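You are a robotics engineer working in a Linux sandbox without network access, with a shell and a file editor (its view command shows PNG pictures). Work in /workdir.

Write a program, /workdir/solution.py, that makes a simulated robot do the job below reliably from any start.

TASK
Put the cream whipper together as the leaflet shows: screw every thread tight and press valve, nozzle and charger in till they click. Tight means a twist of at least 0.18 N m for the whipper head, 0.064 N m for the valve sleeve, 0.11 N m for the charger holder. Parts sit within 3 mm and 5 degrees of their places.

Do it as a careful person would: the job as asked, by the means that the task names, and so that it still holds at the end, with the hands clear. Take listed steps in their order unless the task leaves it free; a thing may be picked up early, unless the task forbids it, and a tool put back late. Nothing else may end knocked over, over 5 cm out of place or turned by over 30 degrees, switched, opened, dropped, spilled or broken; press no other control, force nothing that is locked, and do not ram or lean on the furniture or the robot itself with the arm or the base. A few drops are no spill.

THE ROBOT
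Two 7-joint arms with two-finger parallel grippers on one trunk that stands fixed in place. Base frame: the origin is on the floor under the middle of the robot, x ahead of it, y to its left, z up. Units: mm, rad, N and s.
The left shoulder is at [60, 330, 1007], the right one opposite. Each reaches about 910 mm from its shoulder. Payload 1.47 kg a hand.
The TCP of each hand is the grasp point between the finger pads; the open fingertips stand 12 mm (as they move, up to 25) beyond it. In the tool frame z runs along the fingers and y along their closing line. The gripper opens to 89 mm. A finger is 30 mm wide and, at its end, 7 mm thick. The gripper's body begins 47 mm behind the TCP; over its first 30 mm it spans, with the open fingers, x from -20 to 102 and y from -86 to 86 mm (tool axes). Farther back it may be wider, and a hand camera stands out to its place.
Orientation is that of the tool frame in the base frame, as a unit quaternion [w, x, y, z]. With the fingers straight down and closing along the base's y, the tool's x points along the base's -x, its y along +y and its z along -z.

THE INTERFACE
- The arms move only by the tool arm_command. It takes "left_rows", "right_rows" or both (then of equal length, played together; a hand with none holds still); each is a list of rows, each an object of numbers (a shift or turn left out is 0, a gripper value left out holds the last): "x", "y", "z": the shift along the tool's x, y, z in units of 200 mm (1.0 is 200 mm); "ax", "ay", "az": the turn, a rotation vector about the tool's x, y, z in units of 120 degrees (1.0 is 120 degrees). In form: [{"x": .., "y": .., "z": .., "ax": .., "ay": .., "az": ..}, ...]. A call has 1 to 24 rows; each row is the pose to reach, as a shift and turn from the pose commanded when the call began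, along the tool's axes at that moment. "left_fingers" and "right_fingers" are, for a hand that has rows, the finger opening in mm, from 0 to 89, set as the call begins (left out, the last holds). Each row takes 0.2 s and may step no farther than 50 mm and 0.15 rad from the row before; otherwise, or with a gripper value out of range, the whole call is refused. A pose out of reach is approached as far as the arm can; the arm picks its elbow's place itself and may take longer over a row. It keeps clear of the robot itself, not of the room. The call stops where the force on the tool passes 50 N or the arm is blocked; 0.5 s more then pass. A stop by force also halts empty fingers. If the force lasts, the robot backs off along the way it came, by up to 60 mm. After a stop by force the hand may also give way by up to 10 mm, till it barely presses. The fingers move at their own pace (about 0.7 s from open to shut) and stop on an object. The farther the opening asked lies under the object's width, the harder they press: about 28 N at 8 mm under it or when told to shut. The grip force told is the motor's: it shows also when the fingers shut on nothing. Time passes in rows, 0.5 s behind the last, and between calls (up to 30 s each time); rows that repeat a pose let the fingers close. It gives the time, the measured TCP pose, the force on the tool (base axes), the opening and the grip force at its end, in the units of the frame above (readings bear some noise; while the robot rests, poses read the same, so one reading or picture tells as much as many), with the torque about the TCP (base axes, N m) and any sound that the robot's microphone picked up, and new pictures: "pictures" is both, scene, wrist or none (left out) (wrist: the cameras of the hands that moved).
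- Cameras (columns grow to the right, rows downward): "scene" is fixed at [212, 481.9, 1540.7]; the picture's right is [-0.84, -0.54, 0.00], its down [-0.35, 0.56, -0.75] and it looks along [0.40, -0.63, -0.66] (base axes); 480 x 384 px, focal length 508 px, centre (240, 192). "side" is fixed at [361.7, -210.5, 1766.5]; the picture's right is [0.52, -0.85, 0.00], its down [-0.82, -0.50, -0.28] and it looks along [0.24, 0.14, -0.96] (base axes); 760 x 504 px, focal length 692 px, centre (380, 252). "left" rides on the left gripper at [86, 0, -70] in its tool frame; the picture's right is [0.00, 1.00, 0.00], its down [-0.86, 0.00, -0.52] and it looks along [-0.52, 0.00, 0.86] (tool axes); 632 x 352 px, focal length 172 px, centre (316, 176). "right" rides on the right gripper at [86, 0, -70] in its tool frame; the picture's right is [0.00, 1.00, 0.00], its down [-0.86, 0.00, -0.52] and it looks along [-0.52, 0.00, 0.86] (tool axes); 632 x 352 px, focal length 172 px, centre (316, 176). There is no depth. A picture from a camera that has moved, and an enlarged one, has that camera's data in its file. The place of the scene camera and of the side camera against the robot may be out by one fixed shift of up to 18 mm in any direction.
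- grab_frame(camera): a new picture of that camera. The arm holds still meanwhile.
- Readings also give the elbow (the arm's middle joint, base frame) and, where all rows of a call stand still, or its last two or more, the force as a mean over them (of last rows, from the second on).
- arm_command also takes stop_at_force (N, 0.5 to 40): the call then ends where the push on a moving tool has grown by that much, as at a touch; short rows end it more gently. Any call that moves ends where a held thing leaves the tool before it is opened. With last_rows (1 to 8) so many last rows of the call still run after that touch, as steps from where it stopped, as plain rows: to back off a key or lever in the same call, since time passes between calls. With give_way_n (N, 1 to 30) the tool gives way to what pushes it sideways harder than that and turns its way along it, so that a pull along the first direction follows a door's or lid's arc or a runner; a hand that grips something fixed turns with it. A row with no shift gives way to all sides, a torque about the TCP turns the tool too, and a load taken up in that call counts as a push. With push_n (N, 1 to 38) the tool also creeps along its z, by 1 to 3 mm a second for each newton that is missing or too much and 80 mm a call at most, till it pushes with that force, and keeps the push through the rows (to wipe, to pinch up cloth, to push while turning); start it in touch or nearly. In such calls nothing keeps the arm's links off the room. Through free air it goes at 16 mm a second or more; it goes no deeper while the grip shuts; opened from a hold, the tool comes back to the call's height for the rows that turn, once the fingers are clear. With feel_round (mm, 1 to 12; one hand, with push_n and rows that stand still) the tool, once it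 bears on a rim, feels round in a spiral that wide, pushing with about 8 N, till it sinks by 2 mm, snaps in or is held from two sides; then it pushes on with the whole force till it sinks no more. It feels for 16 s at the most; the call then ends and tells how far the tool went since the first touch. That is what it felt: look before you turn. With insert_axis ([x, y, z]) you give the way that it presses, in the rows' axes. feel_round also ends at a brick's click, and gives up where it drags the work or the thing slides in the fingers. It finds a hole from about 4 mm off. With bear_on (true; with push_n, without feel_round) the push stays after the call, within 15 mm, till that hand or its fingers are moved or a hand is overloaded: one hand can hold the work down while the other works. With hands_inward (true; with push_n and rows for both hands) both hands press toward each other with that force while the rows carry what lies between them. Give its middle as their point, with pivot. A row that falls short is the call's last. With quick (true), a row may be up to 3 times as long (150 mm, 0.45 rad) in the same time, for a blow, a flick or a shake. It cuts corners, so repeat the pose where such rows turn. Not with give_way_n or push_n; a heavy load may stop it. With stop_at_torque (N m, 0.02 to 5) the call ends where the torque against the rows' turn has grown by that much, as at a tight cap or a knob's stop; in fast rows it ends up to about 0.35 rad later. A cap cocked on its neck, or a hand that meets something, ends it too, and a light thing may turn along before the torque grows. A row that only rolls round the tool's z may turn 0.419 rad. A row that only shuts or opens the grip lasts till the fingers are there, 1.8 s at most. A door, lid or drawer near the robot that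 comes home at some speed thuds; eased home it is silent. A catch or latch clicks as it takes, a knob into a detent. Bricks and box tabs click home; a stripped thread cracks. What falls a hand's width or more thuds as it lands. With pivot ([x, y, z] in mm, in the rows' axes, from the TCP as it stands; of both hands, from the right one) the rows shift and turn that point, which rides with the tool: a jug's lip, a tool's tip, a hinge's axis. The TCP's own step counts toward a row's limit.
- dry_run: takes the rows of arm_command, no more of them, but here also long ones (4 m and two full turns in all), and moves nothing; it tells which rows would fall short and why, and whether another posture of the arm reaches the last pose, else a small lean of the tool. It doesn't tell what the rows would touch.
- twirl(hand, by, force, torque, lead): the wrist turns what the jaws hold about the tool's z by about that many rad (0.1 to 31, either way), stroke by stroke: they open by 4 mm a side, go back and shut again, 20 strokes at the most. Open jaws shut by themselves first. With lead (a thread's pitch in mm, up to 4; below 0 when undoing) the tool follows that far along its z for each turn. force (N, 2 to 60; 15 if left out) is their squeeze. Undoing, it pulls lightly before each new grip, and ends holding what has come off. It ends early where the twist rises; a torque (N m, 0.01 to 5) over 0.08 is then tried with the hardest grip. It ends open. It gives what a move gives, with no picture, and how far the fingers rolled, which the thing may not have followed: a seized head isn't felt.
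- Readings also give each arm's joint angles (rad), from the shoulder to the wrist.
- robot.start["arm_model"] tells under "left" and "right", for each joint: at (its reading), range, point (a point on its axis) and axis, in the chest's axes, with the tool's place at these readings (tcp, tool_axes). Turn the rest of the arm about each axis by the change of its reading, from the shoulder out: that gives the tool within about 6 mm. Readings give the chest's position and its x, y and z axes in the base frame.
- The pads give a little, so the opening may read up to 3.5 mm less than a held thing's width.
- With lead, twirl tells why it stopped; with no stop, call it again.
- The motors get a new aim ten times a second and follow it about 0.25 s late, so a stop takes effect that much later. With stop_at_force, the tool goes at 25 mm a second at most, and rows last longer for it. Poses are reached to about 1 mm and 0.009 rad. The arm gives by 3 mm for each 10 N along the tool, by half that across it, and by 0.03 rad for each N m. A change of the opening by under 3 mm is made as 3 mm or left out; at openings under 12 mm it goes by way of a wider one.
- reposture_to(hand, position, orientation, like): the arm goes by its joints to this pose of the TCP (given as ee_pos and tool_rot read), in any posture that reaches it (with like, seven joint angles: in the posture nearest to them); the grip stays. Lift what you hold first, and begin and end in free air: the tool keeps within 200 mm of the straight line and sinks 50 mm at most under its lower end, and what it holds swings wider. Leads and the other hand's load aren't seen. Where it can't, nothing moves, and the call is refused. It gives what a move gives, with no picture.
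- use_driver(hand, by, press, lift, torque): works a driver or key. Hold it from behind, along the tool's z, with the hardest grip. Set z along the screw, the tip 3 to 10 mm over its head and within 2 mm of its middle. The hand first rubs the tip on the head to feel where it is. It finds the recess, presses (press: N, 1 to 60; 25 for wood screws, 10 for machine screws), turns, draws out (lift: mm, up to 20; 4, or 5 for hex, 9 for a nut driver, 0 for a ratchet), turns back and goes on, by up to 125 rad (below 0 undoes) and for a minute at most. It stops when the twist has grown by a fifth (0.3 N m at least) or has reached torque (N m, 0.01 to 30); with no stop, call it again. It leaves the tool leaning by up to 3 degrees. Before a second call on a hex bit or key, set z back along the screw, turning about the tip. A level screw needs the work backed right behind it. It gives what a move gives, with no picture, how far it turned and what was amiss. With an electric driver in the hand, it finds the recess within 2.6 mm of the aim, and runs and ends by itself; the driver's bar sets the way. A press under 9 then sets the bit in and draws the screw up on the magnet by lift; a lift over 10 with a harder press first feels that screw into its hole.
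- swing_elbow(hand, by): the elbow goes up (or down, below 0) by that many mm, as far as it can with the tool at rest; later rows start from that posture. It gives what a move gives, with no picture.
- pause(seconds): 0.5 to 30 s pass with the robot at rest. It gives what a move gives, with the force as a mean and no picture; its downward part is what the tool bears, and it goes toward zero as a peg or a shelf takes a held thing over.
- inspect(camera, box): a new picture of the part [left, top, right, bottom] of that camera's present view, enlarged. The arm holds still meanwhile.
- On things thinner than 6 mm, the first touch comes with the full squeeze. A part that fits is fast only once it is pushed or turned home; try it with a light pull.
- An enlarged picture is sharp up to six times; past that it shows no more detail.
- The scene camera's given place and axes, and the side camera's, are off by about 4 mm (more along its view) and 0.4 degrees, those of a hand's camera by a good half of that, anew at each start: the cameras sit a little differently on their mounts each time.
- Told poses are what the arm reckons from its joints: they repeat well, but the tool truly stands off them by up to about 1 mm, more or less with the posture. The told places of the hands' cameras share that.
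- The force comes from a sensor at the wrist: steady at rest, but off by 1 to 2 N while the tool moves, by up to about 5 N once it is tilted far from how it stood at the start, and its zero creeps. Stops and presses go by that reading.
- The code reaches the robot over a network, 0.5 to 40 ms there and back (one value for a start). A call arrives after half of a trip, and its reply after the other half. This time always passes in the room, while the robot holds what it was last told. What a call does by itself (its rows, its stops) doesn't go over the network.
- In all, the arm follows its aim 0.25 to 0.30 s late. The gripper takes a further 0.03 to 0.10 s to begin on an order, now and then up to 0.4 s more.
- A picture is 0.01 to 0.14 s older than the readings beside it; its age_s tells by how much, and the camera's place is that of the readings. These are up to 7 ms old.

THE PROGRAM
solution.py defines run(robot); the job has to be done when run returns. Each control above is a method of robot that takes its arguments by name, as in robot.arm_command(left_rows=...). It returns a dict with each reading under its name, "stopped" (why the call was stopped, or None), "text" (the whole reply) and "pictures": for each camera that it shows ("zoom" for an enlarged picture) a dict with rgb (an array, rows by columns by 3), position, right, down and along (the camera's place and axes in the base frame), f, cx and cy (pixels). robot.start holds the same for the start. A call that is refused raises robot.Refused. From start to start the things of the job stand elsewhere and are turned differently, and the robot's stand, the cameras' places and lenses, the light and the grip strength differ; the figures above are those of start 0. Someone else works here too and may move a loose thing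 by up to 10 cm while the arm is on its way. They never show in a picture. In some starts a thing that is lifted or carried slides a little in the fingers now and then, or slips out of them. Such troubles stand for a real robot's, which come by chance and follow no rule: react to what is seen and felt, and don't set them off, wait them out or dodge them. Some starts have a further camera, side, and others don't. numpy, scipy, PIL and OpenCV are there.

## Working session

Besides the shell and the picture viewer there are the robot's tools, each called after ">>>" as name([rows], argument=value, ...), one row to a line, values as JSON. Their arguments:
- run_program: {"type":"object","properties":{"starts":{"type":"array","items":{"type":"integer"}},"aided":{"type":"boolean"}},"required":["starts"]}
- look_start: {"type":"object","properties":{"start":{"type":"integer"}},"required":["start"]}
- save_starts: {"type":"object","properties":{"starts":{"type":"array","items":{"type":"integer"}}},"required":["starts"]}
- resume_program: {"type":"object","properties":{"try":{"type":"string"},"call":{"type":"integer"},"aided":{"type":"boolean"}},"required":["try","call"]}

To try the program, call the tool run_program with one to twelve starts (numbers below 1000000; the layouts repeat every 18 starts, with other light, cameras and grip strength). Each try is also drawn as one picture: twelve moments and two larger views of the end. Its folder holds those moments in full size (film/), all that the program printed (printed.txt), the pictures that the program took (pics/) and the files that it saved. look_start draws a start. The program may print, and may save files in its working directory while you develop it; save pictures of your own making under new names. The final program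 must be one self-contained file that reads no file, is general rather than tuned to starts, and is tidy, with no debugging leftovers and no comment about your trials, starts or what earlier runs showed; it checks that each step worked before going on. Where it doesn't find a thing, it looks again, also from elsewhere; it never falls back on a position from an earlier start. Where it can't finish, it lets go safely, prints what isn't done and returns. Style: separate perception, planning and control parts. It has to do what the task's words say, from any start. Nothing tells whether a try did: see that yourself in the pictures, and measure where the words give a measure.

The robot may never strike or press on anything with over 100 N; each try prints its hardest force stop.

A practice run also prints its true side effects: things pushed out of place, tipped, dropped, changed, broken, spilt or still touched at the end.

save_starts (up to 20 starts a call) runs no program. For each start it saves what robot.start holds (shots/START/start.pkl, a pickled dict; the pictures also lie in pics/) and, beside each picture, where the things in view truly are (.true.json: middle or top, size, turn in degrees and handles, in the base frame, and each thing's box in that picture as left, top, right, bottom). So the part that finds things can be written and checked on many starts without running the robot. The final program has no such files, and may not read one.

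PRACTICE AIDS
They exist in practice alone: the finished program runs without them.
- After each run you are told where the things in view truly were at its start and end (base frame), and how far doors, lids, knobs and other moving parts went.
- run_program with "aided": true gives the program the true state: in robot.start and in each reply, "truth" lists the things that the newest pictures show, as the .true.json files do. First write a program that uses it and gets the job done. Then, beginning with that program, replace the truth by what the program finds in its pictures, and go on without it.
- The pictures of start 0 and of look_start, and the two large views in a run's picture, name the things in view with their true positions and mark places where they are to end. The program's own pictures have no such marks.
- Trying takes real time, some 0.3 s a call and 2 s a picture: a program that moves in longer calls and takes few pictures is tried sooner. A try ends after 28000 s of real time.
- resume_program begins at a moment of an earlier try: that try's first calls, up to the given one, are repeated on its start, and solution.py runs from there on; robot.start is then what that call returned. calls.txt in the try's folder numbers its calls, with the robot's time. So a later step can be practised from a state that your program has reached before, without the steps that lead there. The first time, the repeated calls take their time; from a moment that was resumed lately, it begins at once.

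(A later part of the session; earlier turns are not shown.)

```bash
cd /workdir; cat src/d_find.py; cat src/f_plan.py
```

```text
from c_fit import *
# ---8<---
# ============================================================================ perception: finding things

Sighting = namedtuple('Sighting', 'pose support')
Mark = namedtuple('Mark', 'colour height middle_height masks')
TURNS = np.linspace(0, 2 * np.pi, 24, endpoint=False)

# The support that a part in plain view gets; shiny and black parts show their edges less well.
USUAL_SUPPORT = {BOTTLE: 0.62, SEAL: 0.95, HEAD: 0.78, VALVE: 0.93, SLEEVE: 0.7, NOZZLE: 0.9, CHARGER: 0.83, HOLDER: 0.73}
SURE, PLAUSIBLE, FAINT = 0.75, 0.52, 0.38


def finger_outline(view, side):
    """The tip, the inner edge and the outer edge of one open finger."""
    edges = [((15, 3, -1.6), (15, 6, -1.6), (0, 0, 1), 0.5), ((11, 0.4, -1), (-11, 0.4, -1), (0, -1, 0), 2.0),
             ((15, 7.5, -2), (15, 7.5, -18), (0, 1, 0), 2.0)]
    root, mirror = np.array([0, view.opening / 2, finger_tip(view.opening)]), np.array([1, side, 1])
    rows = np.vstack([segment((root + a) * mirror, (root + b) * mirror, out * mirror, spacing, False)
                      for a, b, out, spacing in edges])
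    points, tangents = view.tool(rows[:, :3]), rows[:, 3:6] @ view.tool.R.T
    normal = unit(np.cross(tangents, points - view.camera.p))
    normal *= np.sign(np.sum(normal @ view.tool.R * rows[:, 6:9], axis=1))[:, None]
    return Outline(points, tangents, normal, rows[:, 9] > 0, np.full(len(rows), COLOURS.index('black')))


def calibrate_mount(views):
    """The camera's true place on the hand, from a picture of each finger, and how well the fingers show."""
    mount = CAMERA_MOUNT
    outlines = [finger_outline(view, side) for view, side in zip(views, (1, -1))]
    for reach in (7.0, 4.0, 2.0, 1.0):
        motion = settle(outlines, views, views[0].camera.p, reach, spread(10.0, 1e-5), np.zeros(6))
        mount = mount.shifted(-motion[:3] @ views[0].tool.R)
        for view in views:
            view.camera = view.tool * mount
    marks = [edge_strengths(view, outline, np.linspace(-0.2, 0.2, 3)).max(axis=1) > 0.3
             for view, outline in zip(views, outlines)]
    return mount, float(np.mean(marks))


def level_map(views, grid, measure):
    """A measure of the tones at grid points, averaged over the views that see them."""
    seen = [view.sees(grid) for view in views]
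    total = sum(measure(view.tone_at(grid)) * mask for view, mask in zip(views, seen))
    return (total / np.maximum(sum(seen), 1)).astype(np.float32)


def saturation(tone):
    return tone[..., 0] + tone[..., 1]


def find_table(views):
    """Where the table's top begins (x) and where it ends on the left (y)."""
    def border(profiles):
        step = ndimage.convolve1d(profiles, [1.0] * 4 + [0.0] + [-1.0] * 4, axis=0, mode='nearest')
        return int(np.percentile(step, 35, axis=1).argmax())
    grid = level_grid((460.0, -120.0), (150.0, 240.0), 1.5, TABLE)
    front = grid[border(level_map(views, grid, saturation)), 0, 0]
    grid = level_grid((front + 130.0, 280.0), (120.0, 200.0), 1.5, TABLE)[:, ::-1]
    return front, grid[0, border(level_map(views, grid, saturation).T), 1]


def find_grey_edge(views, centre, half_size, length):
    """The frame at the middle of a straight stretch along which the wood gives way to something grey behind it."""
    best, spacing = [], 2.0
    for yaw in np.radians(np.arange(-8.0, 8.5, 1.0)):
        grid = Pose(np.r_[centre, 0.0], rot_z(yaw))(level_grid((0.0, 0.0), half_size, spacing, TABLE + 3.0))
        grey = ramp(-level_map(views, grid, saturation), 0.05, 0.3)
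        step = ndimage.convolve1d(grey, [1.0] * 5 + [0.0] + [-1.0] * 5, axis=0, mode='nearest')
        score = ndimage.uniform_filter1d(step, int(length / spacing), axis=1, mode='constant')
        place = grid[np.unravel_index(score.argmax(), score.shape)]
        best.append((score.max(), Pose(place - 3.0 * UP, rot_z(yaw))))
    return max(best, key=lambda entry: entry[0])[1]


def fit_level(shape, pose, views, reaches, blockers=()):
    """Refine the pose of a thing that stands flat on the table."""
    return fit(shape, pose, views, reaches, spread((reaches[0], reaches[0], 0.05), (1e-4, 1e-4, 0.01 * reaches[0])),
               blockers, 3.0)


def find_back_row(views, front, left):
    """The poses of the scale and of the leaflet's lower edge, which stands to its right."""
    leaflet = find_grey_edge(views, (front + 300.0, left - 450.0), (90.0, 320.0), 2 * LEAFLET_HALF_WIDTH)
    leaflet = fit_level(LEAFLET, leaflet * LEAFLET_SLOPE, views, (20.0, 10.0, 4.0)) * LEAFLET_SLOPE.inverse()
    end = leaflet.p[1] + LEAFLET_HALF_WIDTH
    scale = find_grey_edge(views, (front + 300.0, (left + end) / 2), (90.0, max(left - end, 40.0) / 2), 150.0)
    return fit_level(SCALE, scale * Pose([104.0, 0, 0]), views, (16.0, 8.0, 4.0)), leaflet


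def find_board(views, centre, half_size):
    """The parts board, by its four straight sides."""
    best, spacing = [], 2.0
    half = BOARD.solids[0].half[:2]
    for yaw in np.radians(np.arange(-12.0, 13.0, 2.0)):
        frame = Pose(np.r_[centre[:2], 0.0], rot_z(yaw))
        grid = frame(level_grid((0.0, 0.0), half_size + half, spacing, TABLE + 10.0))
        bright, score = level_map(views, grid, lambda tone: tone[..., 2]), 1.0
        for axis in (0, 1):
            edge = ndimage.maximum_filter1d(np.minimum(np.abs(np.gradient(bright, axis=axis)), 0.06), 2, axis)
            side = ndimage.uniform_filter1d(edge, int(2 * half[1 - axis] / spacing), 1 - axis)
            for sign in (1, -1):
                score = score * np.roll(side, sign * int(round(half[axis] / spacing)), axis)
        rim = (half / spacing).astype(int)
        inner = score[rim[0]:-rim[0], rim[1]:-rim[1]]
        place = grid[tuple(np.unravel_index(inner.argmax(), inner.shape) + rim)]
        best.append((inner.max(), Pose(place - 10.0 * UP, frame.R)))
    return fit_level(BOARD, max(best, key=lambda entry: entry[0])[1], views, (6.0, 3.0, 2.0))


def peaks(score, count, radius):
    """The highest separate peaks of a map."""
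    top = (score == ndimage.maximum_filter(score, 2 * radius + 1)) & (score > 0.1)
    return np.argwhere(top)[np.argsort(-score[top])[:count]]


def match(image, inside):
    """How well a colour map is filled inside a mask and empty just around it."""
    around = ndimage.binary_dilation(inside, iterations=4) & ~ndimage.binary_dilation(inside)
    return cv2.filter2D(image, -1, (inside / inside.sum() - 0.8 * around / around.sum()).astype(np.float32),
                        borderType=cv2.BORDER_CONSTANT)


def marks_of(part, patch, upset):
    """What shows of a part from straight above, for each way in which it usually rests, or rests when upset."""
    body, marker = part.solids[0], part.solids[-1 if part is BOTTLE else 0]
    lying = Mark(part.colour, part.radius, part.radius,
                 [(R, body.distance(patch @ R + part.middle) < 0) for R in (align(UP, heading(yaw)) for yaw in TURNS)])
    standing = Mark(marker.colour, part.length, part.length / 2,
                    [(np.eye(3), marker.distance(patch + (marker.heights[-1] - 0.01) * UP) < 0)])
    if part is HEAD:
        bosses = Shape('bosses', *part.solids[1:3])
        upright = Mark('gold', 36.0, 14.0, [(R, bosses.distance(patch @ R + 36.0 * UP) < 0) for R in map(rot_z, TURNS[:12])])
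        return [lying, Mark('steel', 40.0, 26.0, [(rot_y(np.pi), standing.masks[0][1])])] if upset else [upright]
    if upset:
        return [lying] if part is BOTTLE else []
    return [standing, lying] if part in SLENDER else [standing]


def guesses(part, views, centre, half_size, allowed, upset):
    """Rough poses of a part from its colour, seen as if from straight above."""
    spacing, found = 1.5, []
    patch = level_grid((0.0, 0.0), 2 * [spacing * np.ceil(max(part.length / 2, part.radius) / spacing + 6)], spacing, 0.0)
    for mark in marks_of(part, patch, upset):
        grid = level_grid(centre[:2], half_size, spacing, TABLE + (0.0 if part is BOTTLE else 4.0) + mark.height)
        image = level_map(views, grid, lambda tone: likeness(tone)[..., COLOURS.index(mark.colour)])
        scores = np.array([match(image, inside) for _, inside in mark.masks])
        for row, column in peaks(scores.max(axis=0) * allowed(grid), 3, 8):
            R = mark.masks[scores[:, row, column].argmax()][0]
            middle = grid[row, column] + (mark.middle_height - mark.height) * UP
            found.append((scores[:, row, column].max(), Pose(middle - R @ part.middle, R)))
    return [pose for score, pose in found if score > 0.55 * max(score for score, _ in found)]


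def on_end(part, pose):
    return part in SLENDER and abs(pose.z[2]) > 0.7


def overturned(part, pose):
    return part not in SLENDER and pose.z[2] < 0.5


def levelled(part, pose):
    """A pose with its tilt set to the one at which the part rests on a level top, if that is close to it."""
    rises = np.array([1.0, -1.0, 0.0] + [-0.158] * (part is NOZZLE))
    rise = rises[np.abs(np.arcsin(rises) - np.arcsin(np.clip(pose.z[2], -1, 1))).argmin()]
    level = pose.turned(align(pose.z, rise * UP + np.sqrt(1 - rise ** 2) * heading(azimuth(pose.z))), pose(part.middle))
    return level if np.abs(level(part.skin) - pose(part.skin))[:, 2].max() < 2.4 else pose


def variants(part, pose):
    """Poses that look much like a pose, to be told apart by fitting each."""
    middle, lying = pose(part.middle), abs(pose.z[2]) < 0.7
    poses = [pose]
    if lying or part in SLENDER:
        poses.append(pose.turned(turn(np.pi * (UP if lying else heading(0.0))), middle))
    if part is HEAD:
        poses = [pose * Pose([0, 0, 0], rot_z(yaw)) for pose in poses for yaw in TURNS[::2]]
    elif part is SEAL:
        poses += [pose.turned(turn(0.45 * heading(yaw)), middle) for yaw in TURNS[::6]]
    elif part in SLENDER and lying:
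        poses += variants(part, Pose(middle - part.radius * UP))
    return poses


def wrong_way_round(pose, views):
    """From 0 to 1: how much the holder's ends speak against a pose. Its mouth is dark, its top is not."""
    doubts = [0.0]
    for view, (height, sign) in itertools.product(views, ((0.0, -1.0), (HOLDER.length, 1.0))):
        eye = pose.local(view.camera.p) - height * UP
        if sign * unit(eye)[2] > 0.28 and view.sees(pose(height * UP)):
            face = np.vstack([radius * circle(radius, 2.0) for radius in (3.0, 6.0)])
            wall = [HOLDER.radius * heading(azimuth(eye) + angle) - sign * depth * UP
                    for angle in np.linspace(-0.9, 0.9, 7) for depth in (8.0, 12.0, 16.0, 20.0)]
            face, wall = (view.tone_at(pose(np.add(points, height * UP)))[:, 2] for points in (face, wall))
            doubts.append(ramp(sign * (np.percentile(wall, 15) - np.percentile(face, 25) - 0.55), 0.0, 0.5))
    return max(doubts)


def credit(part, pose, views):
    """How likely a pose is: parts do not sink into the table and seldom stand on end on it."""
    height = pose(part.skin)[:, 2].min() - TABLE
    doubt = 0.3 * ramp(-height, 3.5, 8.0) + 0.18 * (on_end(part, pose) and height < 50.0)
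    return 1.0 - doubt - (0.3 * wrong_way_round(pose, views) if part is HOLDER else 0.0)


def refine(part, starts, views, blockers):
    """Fits of a part from several starting poses, the best first, with their support as a share of the usual."""
    upset = overturned(part, starts[0])
    slack = spread((10, 10, 0.05), 1e-4) if part is BOTTLE and not upset else spread(8.0, 0.3)
    rough = [fit(part, pose, views, (14.0, 9.0, 4.0) if upset else (7.0, 4.0), slack, blockers, 3.0) for pose in starts]
    rough.sort(key=lambda pose: -support(part, pose, views, blockers, 3.0))
    fine = [fit(part, pose, views, (4.0, 2.0, 1.5), slack, blockers) for pose in rough[:4]]
    rated = [Sighting(pose, credit(part, pose, views) * support(part, pose, views, blockers) / USUAL_SUPPORT[part])
             for pose in fine]
    return sorted(rated, key=lambda sighting: -sighting.support)


def locate(part, views, centre, half_size, on_table, others):
    """Sightings of a part within a level rectangle, the best first; others are the things already known."""
    def vacant(points):
        apart = [shape.distance(pose.local(points)) > 0.6 * min(part.radius, part.length / 2) for shape, pose in others]
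        return np.all([on_table(points)] + apart, axis=0)
    blockers = [(shape, pose) for shape, pose in others if shape.radius > 25.0]
    found = []
    for upset in (False, True):
        if not any(sighting.support > SURE for sighting in found):
            for guess in guesses(part, views, centre, half_size + upset * part.length / 2, vacant, upset):
                found += [sighting for sighting in refine(part, variants(part, guess), views, blockers)
                          if vacant(sighting.pose(part.middle))]
    return sorted(found, key=lambda sighting: -sighting.support)


def find_in_hand(part, held, view):
    """A part's pose in the frame of the tool that holds it; it may have slid or swung between the pads."""
    tool, anchor = view.tool, held(part.middle)
    shape = Squashed(part, tool.R[:, 1], view.opening + 1.0) if part is SEAL else part
    firm, loose = (spread((4.0, 0.4, 2.0), (0.01, swing, 0.15 if part is HEAD else 0.01), tool.R) for swing in (0.01, 0.15))
    starts = [(held, firm, 1.0)] + [(held.shifted(slide), firm, 0.93) for slide in ([-7, 0, 0], [7, 0, 0], [0, 0, 5])]
    starts += [(held.turned(rot_y(swing), anchor), loose, 0.74) for swing in np.linspace(-1.4, 1.4, 9)]
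    fits = [fit(shape, tool * start, [view], (4.0, 2.0, 1.0), slack) for start, slack, _ in starts]
    marks = [trust * support(shape, pose, [view]) for pose, (_, _, trust) in zip(fits, starts)]
    best = fits[int(np.argmax(marks))]
    # One picture says little of depth: a shift along the line of sight counts only as far as one across it bears it out.
    sight, shift = unit(tool(anchor) - view.camera.p), best(part.middle) - tool(anchor)
    limit = 0.3 + np.linalg.norm(np.cross(sight, shift))
    best = best.shifted((np.clip(shift @ sight, -limit, limit) - shift @ sight) * sight)
    return Sighting(tool.inverse() * best, max(marks))
from e_kinematics import *
# ---8<---
# ============================================================================ planning: grasps, routes and places

Grip = namedtuple('Grip', 'frame width offsets depths cost')
Grasp = namedtuple('Grasp', 'tool opening width cost')
Load = namedtuple('Load', 'part held width')
GripZone = namedtuple('GripZone', 'height radius depths fitting_offsets other_offsets')
GRIP_ZONES = {
    BOTTLE: GripZone(135.0, 21.0, (16.0, 12.0), (0.0,), ()),
    SEAL: GripZone(7.0, 21.0, (3.5, 2.0), (0.0,), (-6.0, 6.0)),
    HEAD: GripZone(28.0, 28.0, (20.0, 15.0, 11.0), (0.0,), (-6.0, 6.0)),
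    VALVE: GripZone(16.0, 6.8, (5.3, 4.2, 3.2), (-11.5, -13.0), (0.0, -6.0, 6.0, 12.0)),
    SLEEVE: GripZone(14.0, 11.0, (9.0, 7.0, 5.0, 3.5), (-11.5, -15.0), (0.0, -6.0, 7.0, 14.0)),
    NOZZLE: GripZone(9.0, 9.0, (7.3, 5.5, 3.8), (-9.0, -12.0), (0.0, -5.0, 6.0, 12.0)),
< truncated lines 264-351 >
...0.0, 5.0, 2.5, 1.0), cost))
        return grips

    @staticmethod
    def end_grips(part, pose):
        """Grips of a lying part from end to end."""
        grips, depths = [], (part.radius - 2.5, 3.0)
        for closing, lean in itertools.product((pose.z, -pose.z), np.radians([0.0, 12.0, -12.0, 24.0, -24.0])):
            along = turn(lean * closing) @ unit(closing[2] * closing - UP)
            frame = Pose(pose(part.middle), np.stack([np.cross(closing, along), closing, along], 1))
            grips.append(Grip(frame, part.length, (0.0, -6.0, 6.0, -10.0, 10.0), depths, 1.0 + 2.0 * abs(lean)))
        return grips

    def is_open(self, grasp, part, pose, spare):
        """Whether the open hand gets to a grasp with room to spare on both sides of the fingers."""
        path = [grasp.tool * Pose([0, 0, -back]) for back in (0.0, 15.0, APPROACH)]
        return (self.gap(path, grasp.opening + 2 * spare).min() > 1.0
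                and self.gap(path, grasp.opening, also=[(part, pose)]).min() > 1.0
                and self.gap([grasp.tool.shifted(lift_of(part) * UP)], grasp.width)[0] > 1.0)

    def grasps(self, part, pose, for_fitting, failed=()):
        """Grasps of a part that are free and within reach, the best first; those like failed ones come later."""
        grips, options = self.side_grips(part, pose, for_fitting), []
        if part in SLENDER and not for_fitting and abs(pose.z[2]) < 0.4:
            grips += self.end_grips(part, pose)
        if overturned(part, pose):
            grips = [] if for_fitting else self.righting_grips(part, pose)
        for frame, width, offsets, depths, cost in grips:
            if self.reaches(frame * Pose([-offsets[0], 0.0, -18.0])):
                cost += 0.1 * abs(wrap(azimuth(frame.R[:, 0]) - azimuth(frame.p - self.kinematics.shoulder)))
                for (i, offset), (j, depth) in itertools.product(enumerate(offsets), enumerate(depths)):
                    tool = frame * Pose([-offset, 0.0, depth - finger_tip(width)])
                    doubt = sum(np.linalg.norm(tool.p - old.p) < 5.0 and np.trace(tool.R.T @ old.R) > 2.97 for old in failed)
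                    options += [(Grasp(tool, width + 2 * gap, width, cost + 0.25 * i + 0.35 * j + doubt + extra), spare)
                                for gap, spare, extra in ((6.5, 2.0, 0.0), (4.0, 1.5, 0.3), (2.5, 0.3, 1.0))]
        done = set()
        for grasp, spare in sorted(options, key=lambda option: option[0].cost):
            if grasp.tool in done or self.gap([grasp.tool], grasp.width)[0] < 1.0:
                done.add(grasp.tool)
            elif self.is_open(grasp, part, pose, spare) and self.reaches(grasp.tool):
                done.add(grasp.tool)
                yield grasp

    def takes_easily(self, part, rest):
        """Whether a part resting there could be taken for fitting from straight above, with room to spare."""
        zone = GRIP_ZONES[part]
        bearings = [azimuth(rest.z)] if part in SLENDER else azimuth(rest.R[:, 1]) + np.array([0.0, np.pi])
        for R in map(tool_axes, bearings):
            back = [zone.fitting_offsets[0], 0.0, finger_tip(2 * zone.radius) - zone.depths[-1]]
            tool = Pose(rest(zone.height * UP) - R @ back, R)
            path = [tool * Pose([0, 0, -lift]) for lift in (8.0, APPROACH + 25.0)]
            if self.reaches(tool, APPROACH + 25.0, 25.0) and self.gap(path, 2 * zone.radius + 22.0).min() > 8.0:
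                return True
        return False

    def release(self, load, rest):
        """The tool's pose and opening for laying its load down in a resting pose, or None.

        A load that sits too far askew in the fingers is set on its edge, to settle by itself.
        """
        tool, opening, skin = rest * load.held.inverse(), min(load.width + 12.0, 89.0), load.part.skin
        if load.part in SLENDER:
            tool = tool.turned(turn(rest.z * np.arctan2(np.cross(UP, tool.z) @ rest.z, -tool.z[2])), rest.p)
        lean, limit = turn_vector(align(tool.z, -UP)), 1.25 if load.part is HEAD else 0.8
        tool = tool.turned(turn(max(np.linalg.norm(lean) - limit, 0.0) * unit(lean)), rest(load.part.middle))
        tool = tool.shifted((rest(skin)[:, 2].min() - (tool * load.held)(skin)[:, 2].min()) * UP)
        if self.reaches(tool):
            for height in (0.7, 3.0, 6.0, 10.0):
                raised = tool.shifted(height * UP)
                if min(self.gap([raised], width)[0] for width in (load.width, opening + 4.0)) > 1.2:
                    return Grasp(raised, opening, load.width, height)
        return None

    def fitting_pose(self, load, whipper):
        """The tool's pose that holds its load at its seat, or None."""
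        part, held = load.part, load.held
        upright = align(held.z, UP)
        if part is HEAD:
            bearing = azimuth(upright[:, 1]) + np.pi / 2 + WHIPPER_YAW + 0.15 - azimuth(upright @ held.R[:, 0])
        else:
            bearing = azimuth(-whipper.R[:, 0]) if part in SLENDER else 0.7
        for turned in np.radians([0.0, -12.0, 12.0, -25.0, 25.0, -40.0, 40.0]):
            R = rot_z(bearing + turned - np.pi / 2 - azimuth(upright[:, 1])) @ upright
            tool = Pose(whipper(SEATS[part].place.p) - R @ held.p, R)
            lowest = tool.shifted((SEATS[part].entry if part is SEAL else 0.0) * UP)
            watch = lookout(part, tool)
            if (self.reaches(tool, 0.0) and self.reaches(watch, 0.0) and self.gap([watch], load.width, load)[0] > 10.0
                    and min(self.gap([lowest], load.width + extra)[0] for extra in (0.0, 12.0)) > 0.5):
                return tool
        return None

    # ------------------------------------------------------------------------ looking

    def viewpoint(self, target, size, aside, distances, shunned):
        """A pose from which the camera sees a thing of some size from above and somewhat aside, or None."""
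        radial = azimuth(target - self.kinematics.shoulder)
        tries = itertools.product(distances, (1.0, 0.5), (0.15, 0.5, -0.15), (0.3, 0.65, 0.0), (0.0, 0.9, -0.9))
        for distance, share, short, lean, twist in tries:
            ray = unit(UP + share * aside - short * heading(radial))
            R = tool_axes(radial + twist, lean)
            tool = Pose(target + distance * ray - R @ CAMERA_MOUNT.p, R)
            seen = (tool * CAMERA_MOUNT).local(target)
            sight = target + np.arange(size + 20.0, distance, 15.0)[:, None] * ray
            if (-0.7 < seen[1] / seen[2] < -0.05 and abs(seen[0] / seen[2]) < 0.9 and self.reaches(tool, 0.0)
                    and all(np.linalg.norm(tool.p - pose.p) > 70.0 for pose in shunned)
                    and clearance(sight, 12.0, self.obstacles) > 0 and self.gap([tool], 89.0)[0] > 15.0):
                return tool
        return None

    # ------------------------------------------------------------------------ routes

    def stance(self, tool, joints):
        """A pose as place, lean and bearing; the bearing counts on from where the wrist can turn."""
        lean = turn_vector(align(-UP, tool.z))
        usual = azimuth(tool.p - self.kinematics.shoulder) - joints[6] * self.kinematics.signs[6]
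        return np.r_[tool.p, lean, usual + wrap(azimuth(turn(-lean) @ tool.R[:, 0]) - usual)]

    @staticmethod
    def leg(start, end, step):
        """The poses between two stances."""
        span = end - start
        count = int(np.ceil(max(np.linalg.norm(span[:3]) / step, (np.linalg.norm(span[3:6]) + abs(span[6])) / 0.14, 1)))
        stances = start + np.arange(1, count + 1)[:, None] / count * span
        return [Pose(s[:3], turn(s[3:6]) @ tool_axes(s[6])) for s in stances]

    def waypoints(self, start, goal):
        """Stances through which a route may lead."""
        low, high = sorted((start[2], goal[2]))
        across = np.arange(min(start[1], goal[1]) - 110.0, max(start[1], goal[1]) + 130.0, 70.0)
        places = [start[:2], goal[:2], *itertools.product(self.room.front + np.arange(-40.0, 290.0, 40.0), across)]
        heights = np.unique(np.round([low, low + 28.0, low + 75.0, high + 20.0, max(high + 70.0, 1070.0)]))
        turns = np.unique(np.round([start[3:], goal[3:], np.r_[0, 0, 0, goal[6]], np.r_[0, 0, 0, start[6]]], 2), axis=0)
        return np.array([np.r_[place, height, axes] for place in places for height in heights for axes in turns])

    def route(self, tool, joints, goal, opening, load=None):
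        """Legs, as pairs of stances, from a pose to a goal; a load is kept low and over the table. None if no way."""
        final = self.kinematics.inverse(goal)
        if final is None:
            return None
        nodes = np.array([self.stance(tool, joints), self.stance(goal, final)])
        ends, end_margins = nodes[:, :3], np.minimum(self.gap([tool, goal], opening, load) - 0.7, 9.0)

        def are_clear(poses):
            near_end = np.linalg.norm(np.array([pose.p for pose in poses])[:, None] - ends, axis=-1) < 70.0
            return self.gap(poses, opening, load) > np.where(near_end, end_margins, 9.0).min(axis=1)

        def is_free(a, b):
            poses = self.leg(a, b, 14.0)
            if not (are_clear(poses[::-4]).all() and are_clear(poses).all()):
                return False
            postures = [self.posture(pose, 1.0) for pose in poses[::-2]]
            return all(q is not None and q[5] > 0 for q in postures) and np.all(np.abs(np.diff(postures, axis=0)) < 0.9)

        if (not load or abs(goal.p[2] - tool.p[2]) < 30.0) and is_free(*nodes):
            return [nodes]
        nodes = np.vstack([nodes, self.waypoints(*nodes)])
        span = nodes[:, None].astype(np.float32) - nodes[None].astype(np.float32)
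        cost = np.linalg.norm(span[..., :3], axis=-1) + 70.0 * np.linalg.norm(span[..., 3:], axis=-1)
        risk = 1 + (nodes[:, 2] - nodes[:, 2].min()) / 50.0 + 6.0 * ramp(self.room.inset(nodes), 50.0, 0.0)
        careful = load and shortest_way(nodes, cost * (risk[:, None] + risk[None]) / 2 + 60.0, is_free)
        return careful or shortest_way(nodes, cost + 60.0, is_free)


def shortest_way(nodes, cost, is_free):
    """The cheapest chain of free legs from the first node to the second; legs are checked only when they count."""
    usable, queue, reached = {1: True}, [(cost[0, 1], 0.0, 0, None)], {}
    for _ in range(6000):
        if not queue:
            break
        _, spent, node, parent = heapq.heappop(queue)
        if node in reached:
            continue
        if parent is not None:
            if node not in usable:
                usable[node] = is_free(nodes[node], nodes[node])
            if not (usable[node] and is_free(nodes[parent], nodes[node])):
                continue
        reached[node] = parent
        if node == 1:
            legs = []
            while reached[node] is not None:
                legs.insert(0, nodes[[reached[node], node]])
                node = reached[node]
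            return legs
        for other in [1, *np.argsort(cost[node] + 1.3 * cost[:, 1])]:
            if other not in reached and usable.get(other, True):
                total = spent + cost[node, other]
                heapq.heappush(queue, (total + (other != 1) * 1.3 * cost[other, 1], total, other, node))
    return None


Site = namedtuple('Site', 'place hold body')
HOLD_APPROACH = 75.0
SITE_TOLERANCE = 10.0


def hold_pose(place, bearing):
    """The left hand round the bottle's waist, leaning down, with its camera underneath."""
    R = tool_axes(bearing, np.radians(68.0), np.pi)
    return Pose(np.r_[place[:2], TABLE + 89.0] - 13.0 * R[:, 2], R)


def hold_path(hold):
    """From free air down to the hold."""
    far = hold * Pose([0, 0, -190.0])
    return [far.shifted(80.0 * UP), far, hold * Pose([0, 0, -HOLD_APPROACH]), hold]


def site_at(place, left):
    """The best way for the left arm's planner to steady a bottle at a place, or None."""
    radial = azimuth(place - left.kinematics.shoulder)
    for turned in np.radians([12.0, 18.0, -12.0, 24.0, -18.0]):
        path = hold_path(hold_pose(place, radial + turned))
        postures = [left.posture(tool, 8.0) for tool in path]
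        if (all(q is not None and q[5] < 0 for q in postures) and np.ptp([q[6] for q in postures]) < 1.0
                and left.gap(path, 85.0).min() > 2.0):
            body = arm_body(left.kinematics, postures[-1], path[-1], 62.0, ARM_BERTH + 12.0)
            return Site(np.r_[place[:2], TABLE], path[-1], body)
    return None


def crowding(site):
    """The room that the bottle, the hand that steadies it and the hand that works on it take up."""
    column = Shape('column', Lathe('steel', [(0, 52), (140, 52)]))
    return site.body[:1] + [(gripper(85.0), site.hold * Pose([0, 0, -HOLD_APPROACH])), (column, Pose(site.place))]


def choose_site(left, parts):
    """Where to build the whipper: well inside the table and the left arm's reach, to the right, in the way of few parts."""
    room, options = left.room, []
    for inset, y in itertools.product(np.arange(85.0, 170.0, 15.0), np.arange(-440.0, -150.0, 15.0)):
        site = site_at(np.array([room.front + inset, y, TABLE]), left)
        if site:
            gaps = np.array([clearance(pose(part.skin), 0.0, crowding(site)) for part, pose in parts])
            cost = 2.0 * np.sum(gaps < 8.0) + np.sum(1 - np.clip(gaps, 0, 30) / 30) + abs(inset - 125.0) / 30.0 + y / 120.0
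            options.append((cost, site))
    return next((site for _, site in sorted(options, key=lambda option: option[0])
                 if all(site_at(site.place + shift, left) for shift in SITE_TOLERANCE * circle(1.0, 1.0))), None)


def resting_places(part, near, room, board, obstacles):
    """Free level resting poses for a part, on the table or the board, the nearest first."""
    grid = level_grid((room.front + 150.0, room.left - 420.0), (130.0, 400.0), 20.0, TABLE).reshape(-1, 3)
    options = []
    for yaw in np.radians([0.0, 45.0, 90.0, -45.0, -90.0, 135.0]):
        R = align(UP, heading(yaw)) if part in SLENDER else rot_z(yaw - np.pi / 2)
        rest = Pose(part.radius * UP - R @ part.middle if part in SLENDER else 0 * UP, R)
        skins = grid[:, None] + rest(part.surface(12.0))
        beyond_board = np.max(np.abs(board.local(skins)[..., :2]) - BOARD.solids[0].half[:2], axis=-1)
        on_board, inset = beyond_board.max(axis=1) < -12.0, room.inset(skins).min(axis=1)
        gap = clearance(skins + (10.0 * on_board[:, None, None] + 14.0) * UP, 0.0, obstacles)
        apart = clearance(skins, 0.0, [(shape, pose) for shape, pose in obstacles if shape in PARTS])
        good = (on_board | (beyond_board.min(axis=1) > 15.0)) & (inset > 28.0) & (gap > 13.0) & (apart > 26.0)
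        risk = np.linalg.norm(grid - near, axis=1) + 200.0 * ramp(inset, 80.0, 25.0) + 60.0 * on_board + 10.0 * abs(yaw)
        options += [(risk[i], rest.shifted(grid[i] + 10.0 * on_board[i] * UP)) for i in np.flatnonzero(good)]
    return [rest for _, rest in sorted(options, key=lambda option: option[0])]
```

```bash
cd /workdir; cat src/b_shapes.py | sed -n 1,233p; sed -n 10,100p src/f_plan.py
```

```text
from a_geometry import *
# ---8<---
# ============================================================================ shapes

Outline = namedtuple('Outline', 'points tangents outward crease colour')


class Lathe:
    """A body of revolution given by (height, radius) rings; creases are further rings that show."""

    def __init__(self, colour, rings, origin=(0, 0, 0), axis=UP, creases=()):
        self.colour, self.creases = colour, creases
        self.heights, self.radii = np.array(rings, float).T
        self.frame = Pose(origin, align(UP, np.asarray(axis, float)))

    def distance(self, points):
        q = self.frame.local(points)
        radial = np.sqrt(q[..., 0] ** 2 + q[..., 1] ** 2) - np.interp(q[..., 2], self.heights, self.radii)
        axial = np.maximum(self.heights[0] - q[..., 2], q[..., 2] - self.heights[-1])
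        outside = np.sqrt(np.maximum(radial, 0) ** 2 + np.maximum(axial, 0) ** 2)
        return outside + np.minimum(np.maximum(radial, axial), 0)

    def surface(self, spacing):
        heights = np.union1d(self.heights, np.arange(self.heights[0], self.heights[-1], spacing))
        rings = list(zip(heights, np.interp(heights, self.heights, self.radii)))
        rings += [(self.heights[end], radius) for end in (0, -1) for radius in np.arange(0, self.radii[end], spacing)]
        return self.frame(np.vstack([radius * circle(radius, spacing) + height * UP for height, radius in rings]))

    def curves(self, eye, spacing):
        """Rows of point, tangent, outward direction and crease flag for all that may show as an edge."""
        eye, rows = self.frame.local(eye), []
        rings = [(h, r, 0) for h, r in zip(self.heights, self.radii)] + [(h, r, 1) for h, r in self.creases]
        for height, radius, is_crease in rings:
            out = circle(radius, spacing)
            rows.append(np.c_[radius * out + height * UP, np.cross(UP, out), out, np.full(len(out), is_crease)])
        for h0, h1, r0, r1 in zip(self.heights, self.heights[1:], self.radii, self.radii[1:]):
            cosine = (r0 + (r1 - r0) / (h1 - h0) * (eye[2] - h0)) / max(np.hypot(eye[0], eye[1]), 1e-6)
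            if h1 - h0 >= 0.9 * spacing and abs(cosine) < 1:
                for sign in (1, -1):
                    out = heading(azimuth(eye) + sign * np.arccos(cosine))
                    rows.append(segment(r0 * out + h0 * UP, r1 * out + h1 * UP, out, spacing, False))
        rows, R = np.vstack(rows), self.frame.R
        return np.c_[self.frame(rows[:, :3]), rows[:, 3:6] @ R.T, rows[:, 6:9] @ R.T, rows[:, 9]]


class Plate(Lathe):
    """A level plate with round corners: a disc drawn out to all four sides."""

    def __init__(self, colour, rings, stretch):
        super().__init__(colour, rings)
        self.stretch = np.r_[stretch, 0.0]

    def distance(self, points):
        return super().distance(points - np.clip(points, -self.stretch, self.stretch))

    def surface(self, spacing):
        points = super().surface(spacing)
        return points + np.sign(points) * self.stretch

    def curves(self, eye, spacing):
        rows = [super().curves(eye, spacing)]
        rows[0][:, :3] += np.sign(rows[0][:, :3]) * self.stretch
        sides = [heading(quarter * np.pi / 2) for quarter in range(4)]
        for (height, radius), out in itertools.product(zip(self.heights, self.radii), sides):
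            middle, along = out * (self.stretch + radius) + height * UP, np.cross(UP, out) * self.stretch
            rows.append(segment(middle - along, middle + along, out, spacing, False))
        return np.vstack(rows)


class Block:
    """A box along its frame's axes."""

    def __init__(self, colour, corner, opposite):
        self.colour = colour
        self.centre, self.half = np.add(corner, opposite) / 2, np.abs(np.subtract(corner, opposite)) / 2

    def distance(self, points):
        x, y, z = (np.abs(points[..., k] - self.centre[k]) - self.half[k] for k in range(3))
        outside = np.sqrt(np.maximum(x, 0) ** 2 + np.maximum(y, 0) ** 2 + np.maximum(z, 0) ** 2)
        return outside + np.minimum(np.maximum(np.maximum(x, y), z), 0)

    def surface(self, spacing):
        steps = [np.linspace(-1, 1, int(2 * half / spacing) + 2) for half in self.half]
        grid = np.stack(np.meshgrid(*steps), -1).reshape(-1, 3)
        return self.centre + self.half * grid[np.abs(grid).max(axis=1) == 1]

    def curves(self, eye, spacing):
        rows = []
        for axis in range(3):
            for signs in ((1, 1), (1, -1), (-1, 1), (-1, -1)):
                out, along = np.insert(signs, axis, 0), self.half * np.eye(3)[axis]
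                middle = self.centre + self.half * out
                rows.append(segment(middle - along, middle + along, unit(out), spacing, False))
        return np.vstack(rows)


def circle(radius, spacing):
    angle = np.linspace(0, 2 * np.pi, max(8, int(2 * np.pi * radius / spacing)), endpoint=False)
    return np.c_[np.cos(angle), np.sin(angle), 0 * angle]


def segment(start, end, outward, spacing, is_crease):
    count = max(1, int(np.linalg.norm(end - start) / spacing))
    points = start + (np.arange(count)[:, None] + 0.5) / count * (end - start)
    return np.c_[points, np.tile(np.r_[unit(end - start), outward, is_crease], (count, 1))]


def rod(colour, start, end, radius):
    span = np.subtract(end, start)
    return Lathe(colour, [(0, radius), (np.linalg.norm(span), radius)], start, unit(span))


class Shape:
    """A rigid thing made of solids. Distances are negative inside."""

    RAY = np.geomspace(0.4, 120.0, 26)[:, None]

    def __init__(self, name, *solids):
        self.name, self.solids = name, solids
        corners = self.surface(40.0)
        self.hub = (corners.min(axis=0) + corners.max(axis=0)) / 2
        self.span = np.linalg.norm(corners - self.hub, axis=1).max() + 5.0

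    def distance(self, points):
        return functools.reduce(np.minimum, (solid.distance(points) for solid in self.solids))

    def surface(self, spacing):
        return np.vstack([solid.surface(spacing) for solid in self.solids])

    def hides(self, points, eye):
        """Which points have the thing between them and the eye, all in the thing's frame."""
        return self.distance(points[:, None] + self.RAY * unit(eye - points)[:, None]).min(axis=1) < -0.06

    def outline(self, pose, eye, spacing):
        """The edges seen from an eye; their outward directions are square to the line of sight."""
        eye, found = pose.local(eye), []
        for solid in self.solids:
            rows = solid.curves(eye, spacing)
            points, crease, sight = rows[:, :3], rows[:, 9] > 0, unit(eye - rows[:, :3])
            grazing = solid.distance(points[:, None] - self.RAY * sight[:, None]).min(axis=1) > -0.06
            normal = unit(np.cross(rows[:, 3:6], sight))
            probe = solid.distance(points + 0.3 * normal) - solid.distance(points - 0.3 * normal)
            side = np.where(crease | (np.abs(probe) < 0.02), np.sum(normal * rows[:, 6:9], axis=1), probe)
            rows[:, 6:9] = normal * np.where(side < 0, -1.0, 1.0)[:, None]
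            rows = rows[crease | grazing]
            rows = rows[~self.hides(rows[:, :3], eye)]
            found.append(np.c_[rows, np.full(len(rows), COLOURS.index(solid.colour))])
        rows = np.vstack(found)
        return Outline(pose(rows[:, :3]), rows[:, 3:6] @ pose.R.T, rows[:, 6:9] @ pose.R.T,
                       rows[:, 9] > 0, rows[:, 10].astype(int))


class Part(Shape):
    """A part of the whipper: on the whipper its z axis points up, and its origin is at its lower end."""

    def __init__(self, name, *solids):
        super().__init__(name, *solids)
        self.colour = solids[0].colour
        self.length, self.radius = float(solids[0].heights[-1]), float(solids[0].radii.max())
        self.middle = 0.5 * self.length * UP
        self.skin = self.surface(3.0)


class Squashed:
    """A soft part, pressed to some width along a direction."""

    def __init__(self, part, direction, width):
        self.part, self.middle = part, part.middle
        self.squash = np.eye(3) - (1.0 - width / (2 * part.radius)) * np.outer(direction, direction)

    def outline(self, pose, eye, spacing):
        outline = self.part.outline(pose, eye, spacing)
        return outline._replace(points=pose.p + (outline.points - pose.p) @ self.squash,
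                                tangents=unit(outline.tangents @ self.squash),
                                outward=unit(outline.outward @ np.linalg.inv(self.squash)))


class Assembly:
    """Parts joined into one body; members are (part, pose in the body's frame) pairs."""

    def __init__(self, members):
        self.members, self.middle = members, members[-1][1].p * UP

    def outline(self, pose, eye, spacing):
        pieces = []
        for part, place in self.members:
            outline = part.outline(pose * place, eye, spacing)
            for other, other_place in self.members:
                if other is not part and len(outline.points):
                    frame = pose * other_place
                    shown = ~other.hides(frame.local(outline.points), frame.local(eye))
                    outline = Outline(*(column[shown] for column in outline))
            pieces.append(outline)
        return Outline(*map(np.concatenate, zip(*pieces)))


COLOURS = ('red', 'blue', 'gold', 'black', 'white', 'steel', 'wood')
VALVE_BOSS = np.array([-16.0, 0.0, 40.0])
CHARGER_BOSS = np.array([15.0, 0.0, 40.0])

BOTTLE = Part('bottle', Lathe('steel', [(0, 31), (100, 30.7), (118, 21), (135, 21)],
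                              creases=[(10, 31), (100, 30.7), (135, 21)]),
              Lathe('black', [(135, 17), (135.1, 17)]))
SEAL = Part('seal', Lathe('red', [(0, 16.3), (7, 16.5), (7.01, 21), (10, 21)], creases=[(10, 12.5)]))
HEAD = Part('head', Lathe('steel', [(0, 28), (28, 27.7)], creases=[(0, 22.5), (28, 27.7)]),
            Lathe('gold', [(-12, 7), (-0.8, 7), (0, 6.3)], VALVE_BOSS),
            Lathe('gold', [(-12, 9), (-0.8, 9), (0, 8.3)], CHARGER_BOSS),
            rod('black', (0, 12, 31), (0, 33, 33), 3.2), rod('black', (0, 35, 30), (0, 45, 10), 3.2))
VALVE = Part('valve', Lathe('blue', [(0, 3), (1.3, 4), (10, 4), (10.01, 6.8), (21, 6.8), (22, 6)]))
SLEEVE = Part('sleeve', Lathe('black', [(0, 11), (25, 11), (28, 10.3), (28.01, 5), (35, 5), (36, 4.2)]))
NOZZLE = Part('nozzle', Lathe('white', [(0, 9), (16, 9), (36, 5.8)]))
CHARGER = Part('charger', Lathe('gold', [(0, 3.6), (0.7, 4.25), (8, 4.25), (8.01, 6), (16, 9), (56, 9),
                                         (62, 7), (65, 2.5)]))
HOLDER = Part('holder', Lathe('black', [(0, 13.4), (70, 13.4), (75, 11)], creases=[(0, 10.5), (70, 13.4), (75, 11)]))
SLENDER = (VALVE, SLEEVE, NOZZLE, CHARGER, HOLDER)
PARTS = (BOTTLE, SEAL, HEAD) + SLENDER

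# Where each part ends in the whipper's frame, and how far above that it first meets its mate.
Seat = namedtuple('Seat', 'place entry')
SEATS = {BOTTLE: Seat(Pose([0, 0, 0]), 0.0), SEAL: Seat(Pose([0, 0, 128]), 7.0), HEAD: Seat(Pose([0, 0, 120]), 18.0),
         VALVE: Seat(Pose([-16, 0, 150]), 10.0), SLEEVE: Seat(Pose([-16, 0, 148]), 24.0),
         NOZZLE: Seat(Pose([-16, 0, 176]), 8.0), CHARGER: Seat(Pose([15, 0, 152]), 8.0),
         HOLDER: Seat(Pose([15, 0, 148]), 69.0)}

BOARD = Shape('board', Block('wood', (-85, -105, 0), (85, 105, 10)),
              Lathe('wood', [(10, 10), (19.5, 10)], (55, 75, 0), creases=[(19.5, 4.6)]),
              Lathe('wood', [(10, 10), (19.5, 10)], (-55, 75, 0), creases=[(19.5, 4.6)]),
              Lathe('wood', [(10, 4.5), (16, 4.5)], (0, 75, 0)),
              Lathe('wood', [(10, 9.5), (28, 9.5)], (55, 15, 0), creases=[(28, 9.5)]))
SCALE = Shape('scale', Plate('white', [(13.5, 20), (18, 20)], (90, 65)))
LEAFLET_HALF_WIDTH = 210.0
LEAFLET = Shape('leaflet', Block('white', (0, -LEAFLET_HALF_WIDTH, 0), (4, LEAFLET_HALF_WIDTH, 297)))
LEAFLET_SLOPE = Pose([0, 0, 4], rot_y(np.radians(30.0)))
    BOTTLE: GripZone(135.0, 21.0, (16.0, 12.0), (0.0,), ()),
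    SEAL: GripZone(7.0, 21.0, (3.5, 2.0), (0.0,), (-6.0, 6.0)),
    HEAD: GripZone(28.0, 28.0, (20.0, 15.0, 11.0), (0.0,), (-6.0, 6.0)),
    VALVE: GripZone(16.0, 6.8, (5.3, 4.2, 3.2), (-11.5, -13.0), (0.0, -6.0, 6.0, 12.0)),
    SLEEVE: GripZone(14.0, 11.0, (9.0, 7.0, 5.0, 3.5), (-11.5, -15.0), (0.0, -6.0, 7.0, 14.0)),
    NOZZLE: GripZone(9.0, 9.0, (7.3, 5.5, 3.8), (-9.0, -12.0), (0.0, -5.0, 6.0, 12.0)),
    CHARGER: GripZone(36.0, 9.0, (7.3, 5.5, 3.8), (0.0, 6.0, -7.0, -14.0), (14.0, 21.0, -21.0)),
    HOLDER: GripZone(37.0, 13.4, (11.0, 8.0, 5.5, 3.8), (-8.0, 0.0, 7.0, -16.0, -23.0), (16.0, 24.0))}
SIDE_GRIP = np.array([[0.0, 0.0, -1.0], [0.0, 1.0, 0.0], [1.0, 0.0, 0.0]])
APPROACH = 45.0
WHIPPER_YAW = np.radians(-95.0)


def load_of(part, pose, grasp):
    """How a part will sit in the hand once the fingers have centred it and squared it."""
    held = grasp.tool.inverse() * pose
    by_its_ends = abs(held.z[1]) > 0.7
    anchor = part.middle if by_its_ends else GRIP_ZONES[part].height * UP
    held = held.turned(align(held.z, held.z * ([0, 1, 0] if by_its_ends else [1, 0, 1])), held(anchor))
    return Load(part, held.shifted([0.0, -held(anchor)[1], 0.0]), grasp.width)


def lift_of(part):
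    return 14.0 if part is BOTTLE else 24.0


def lookout(part, tool):
    """Above and behind the pose that fits a part: the camera sees both the part and its seat."""
    behind = 90.0 * tool.z if part in SLENDER else 60.0 * tool.R[:, 0]
    return tool.shifted((SEATS[part].entry + 16.0) * UP - behind * [1, 1, 0])


class Planner:
    """Plans for one arm among obstacles."""

    def __init__(self, kinematics, room, obstacles):
        self.kinematics, self.room = kinematics, room
        self.obstacles = [(room, Pose([0, 0, 0]))] + list(obstacles)

    def gap(self, tools, opening, load=None, also=()):
        """The room around the hand and its load at each of several poses."""
        hand = gripper(opening)
        points, margins = hand.skin, hand.margins
        if load:
            skin = load.held(load.part.skin[::3])
            points, margins = np.vstack([points, skin]), np.r_[margins, np.zeros(len(skin))]
        return clearance(np.array([tool(points) for tool in tools]), margins, self.obstacles + list(also))

    def posture(self, tool, slack=6.0):
        """Joint angles that reach a pose with the arm clear of things, or None."""
        joints = self.kinematics.inverse(tool, slack)
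        if joints is None:
            return None
        _, elbow, wrist = self.kinematics.links(joints)
        line = elbow + np.linspace(0, 1, 8)[:, None] * (wrist - elbow)
        return joints if clearance(line, LINK_RADIUS, self.obstacles) > 5.0 else None

    def reaches(self, tool, back=APPROACH, slack=6.0):
        """Whether the arm reaches a pose straight from some way behind it, with some slack before it is stretched."""
        near = self.posture(tool, slack)
        far = self.posture(tool * Pose([0, 0, -back]), slack) if back and near is not None else near
        return far is not None and np.abs(near - far).max() < 0.6 and abs(near[6]) < 2.85 and near[5] > 0

    # ------------------------------------------------------------------------ grasps

    @staticmethod
    def side_grips(part, pose, for_fitting):
        """Grips whose closing line crosses the part's axis."""
        zone = GRIP_ZONES[part]
        offsets = zone.fitting_offsets if for_fitting else sorted(zone.fitting_offsets + zone.other_offsets, key=abs)
        spins = np.arange(0.0, 2 * np.pi, np.radians(7.5)) + azimuth(UP @ pose.R)
        pitches = np.arange(-180.0, 180.0, 7.5)
        if for_fitting:
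            pitches = np.array([0, -5, 5, -10, 10, -15, 15, -22] if part in SLENDER else [-90, -97, -83, -105, -75, -68])
        if part not in SLENDER:
            spins, pitches = spins[::2], pitches[np.abs(pitches + 90) < (25 if part is BOTTLE else 46)]
        pitches = np.radians(pitches)
        axes = (pose.R @ np.array([rot_z(spin) for spin in spins]) @ SIDE_GRIP)[:, None] @ np.array([rot_y(p) for p in pitches])
        lean, slope = np.arccos(np.clip(-axes[..., 2, 2], -1, 1)), np.abs(np.arcsin(np.clip(axes[..., 2, 1], -1, 1)))
        skew = np.abs(wrap(2 * pitches + (0.0 if part in SLENDER else np.pi))) / 2
        good = (lean < np.radians(50 if on_end(part, pose) else 36)) & (slope < np.radians(23))
        return [Grip(Pose(pose(zone.height * UP), R), 2 * zone.radius, offsets, zone.depths, cost)
                for R, cost in zip(axes[good], (2.0 * lean + 4.0 * slope + 2.0 * skew)[good])]

    @staticmethod
    def righting_grips(part, pose):
        """Slanting grips of an overturned part, by which it can be turned toward upright."""
        grips = []
        for closing, lean in itertools.product(pose(circle(1.0, 0.25)) - pose.p, np.radians(np.outer([70, 60, 50, 42], [1, -1]).ravel())):
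            along = turn(lean * closing) @ unit(closing[2] * closing - UP)
            frame = Pose(pose(part.middle), np.stack([np.cross(closing, along), closing, along], 1))
```

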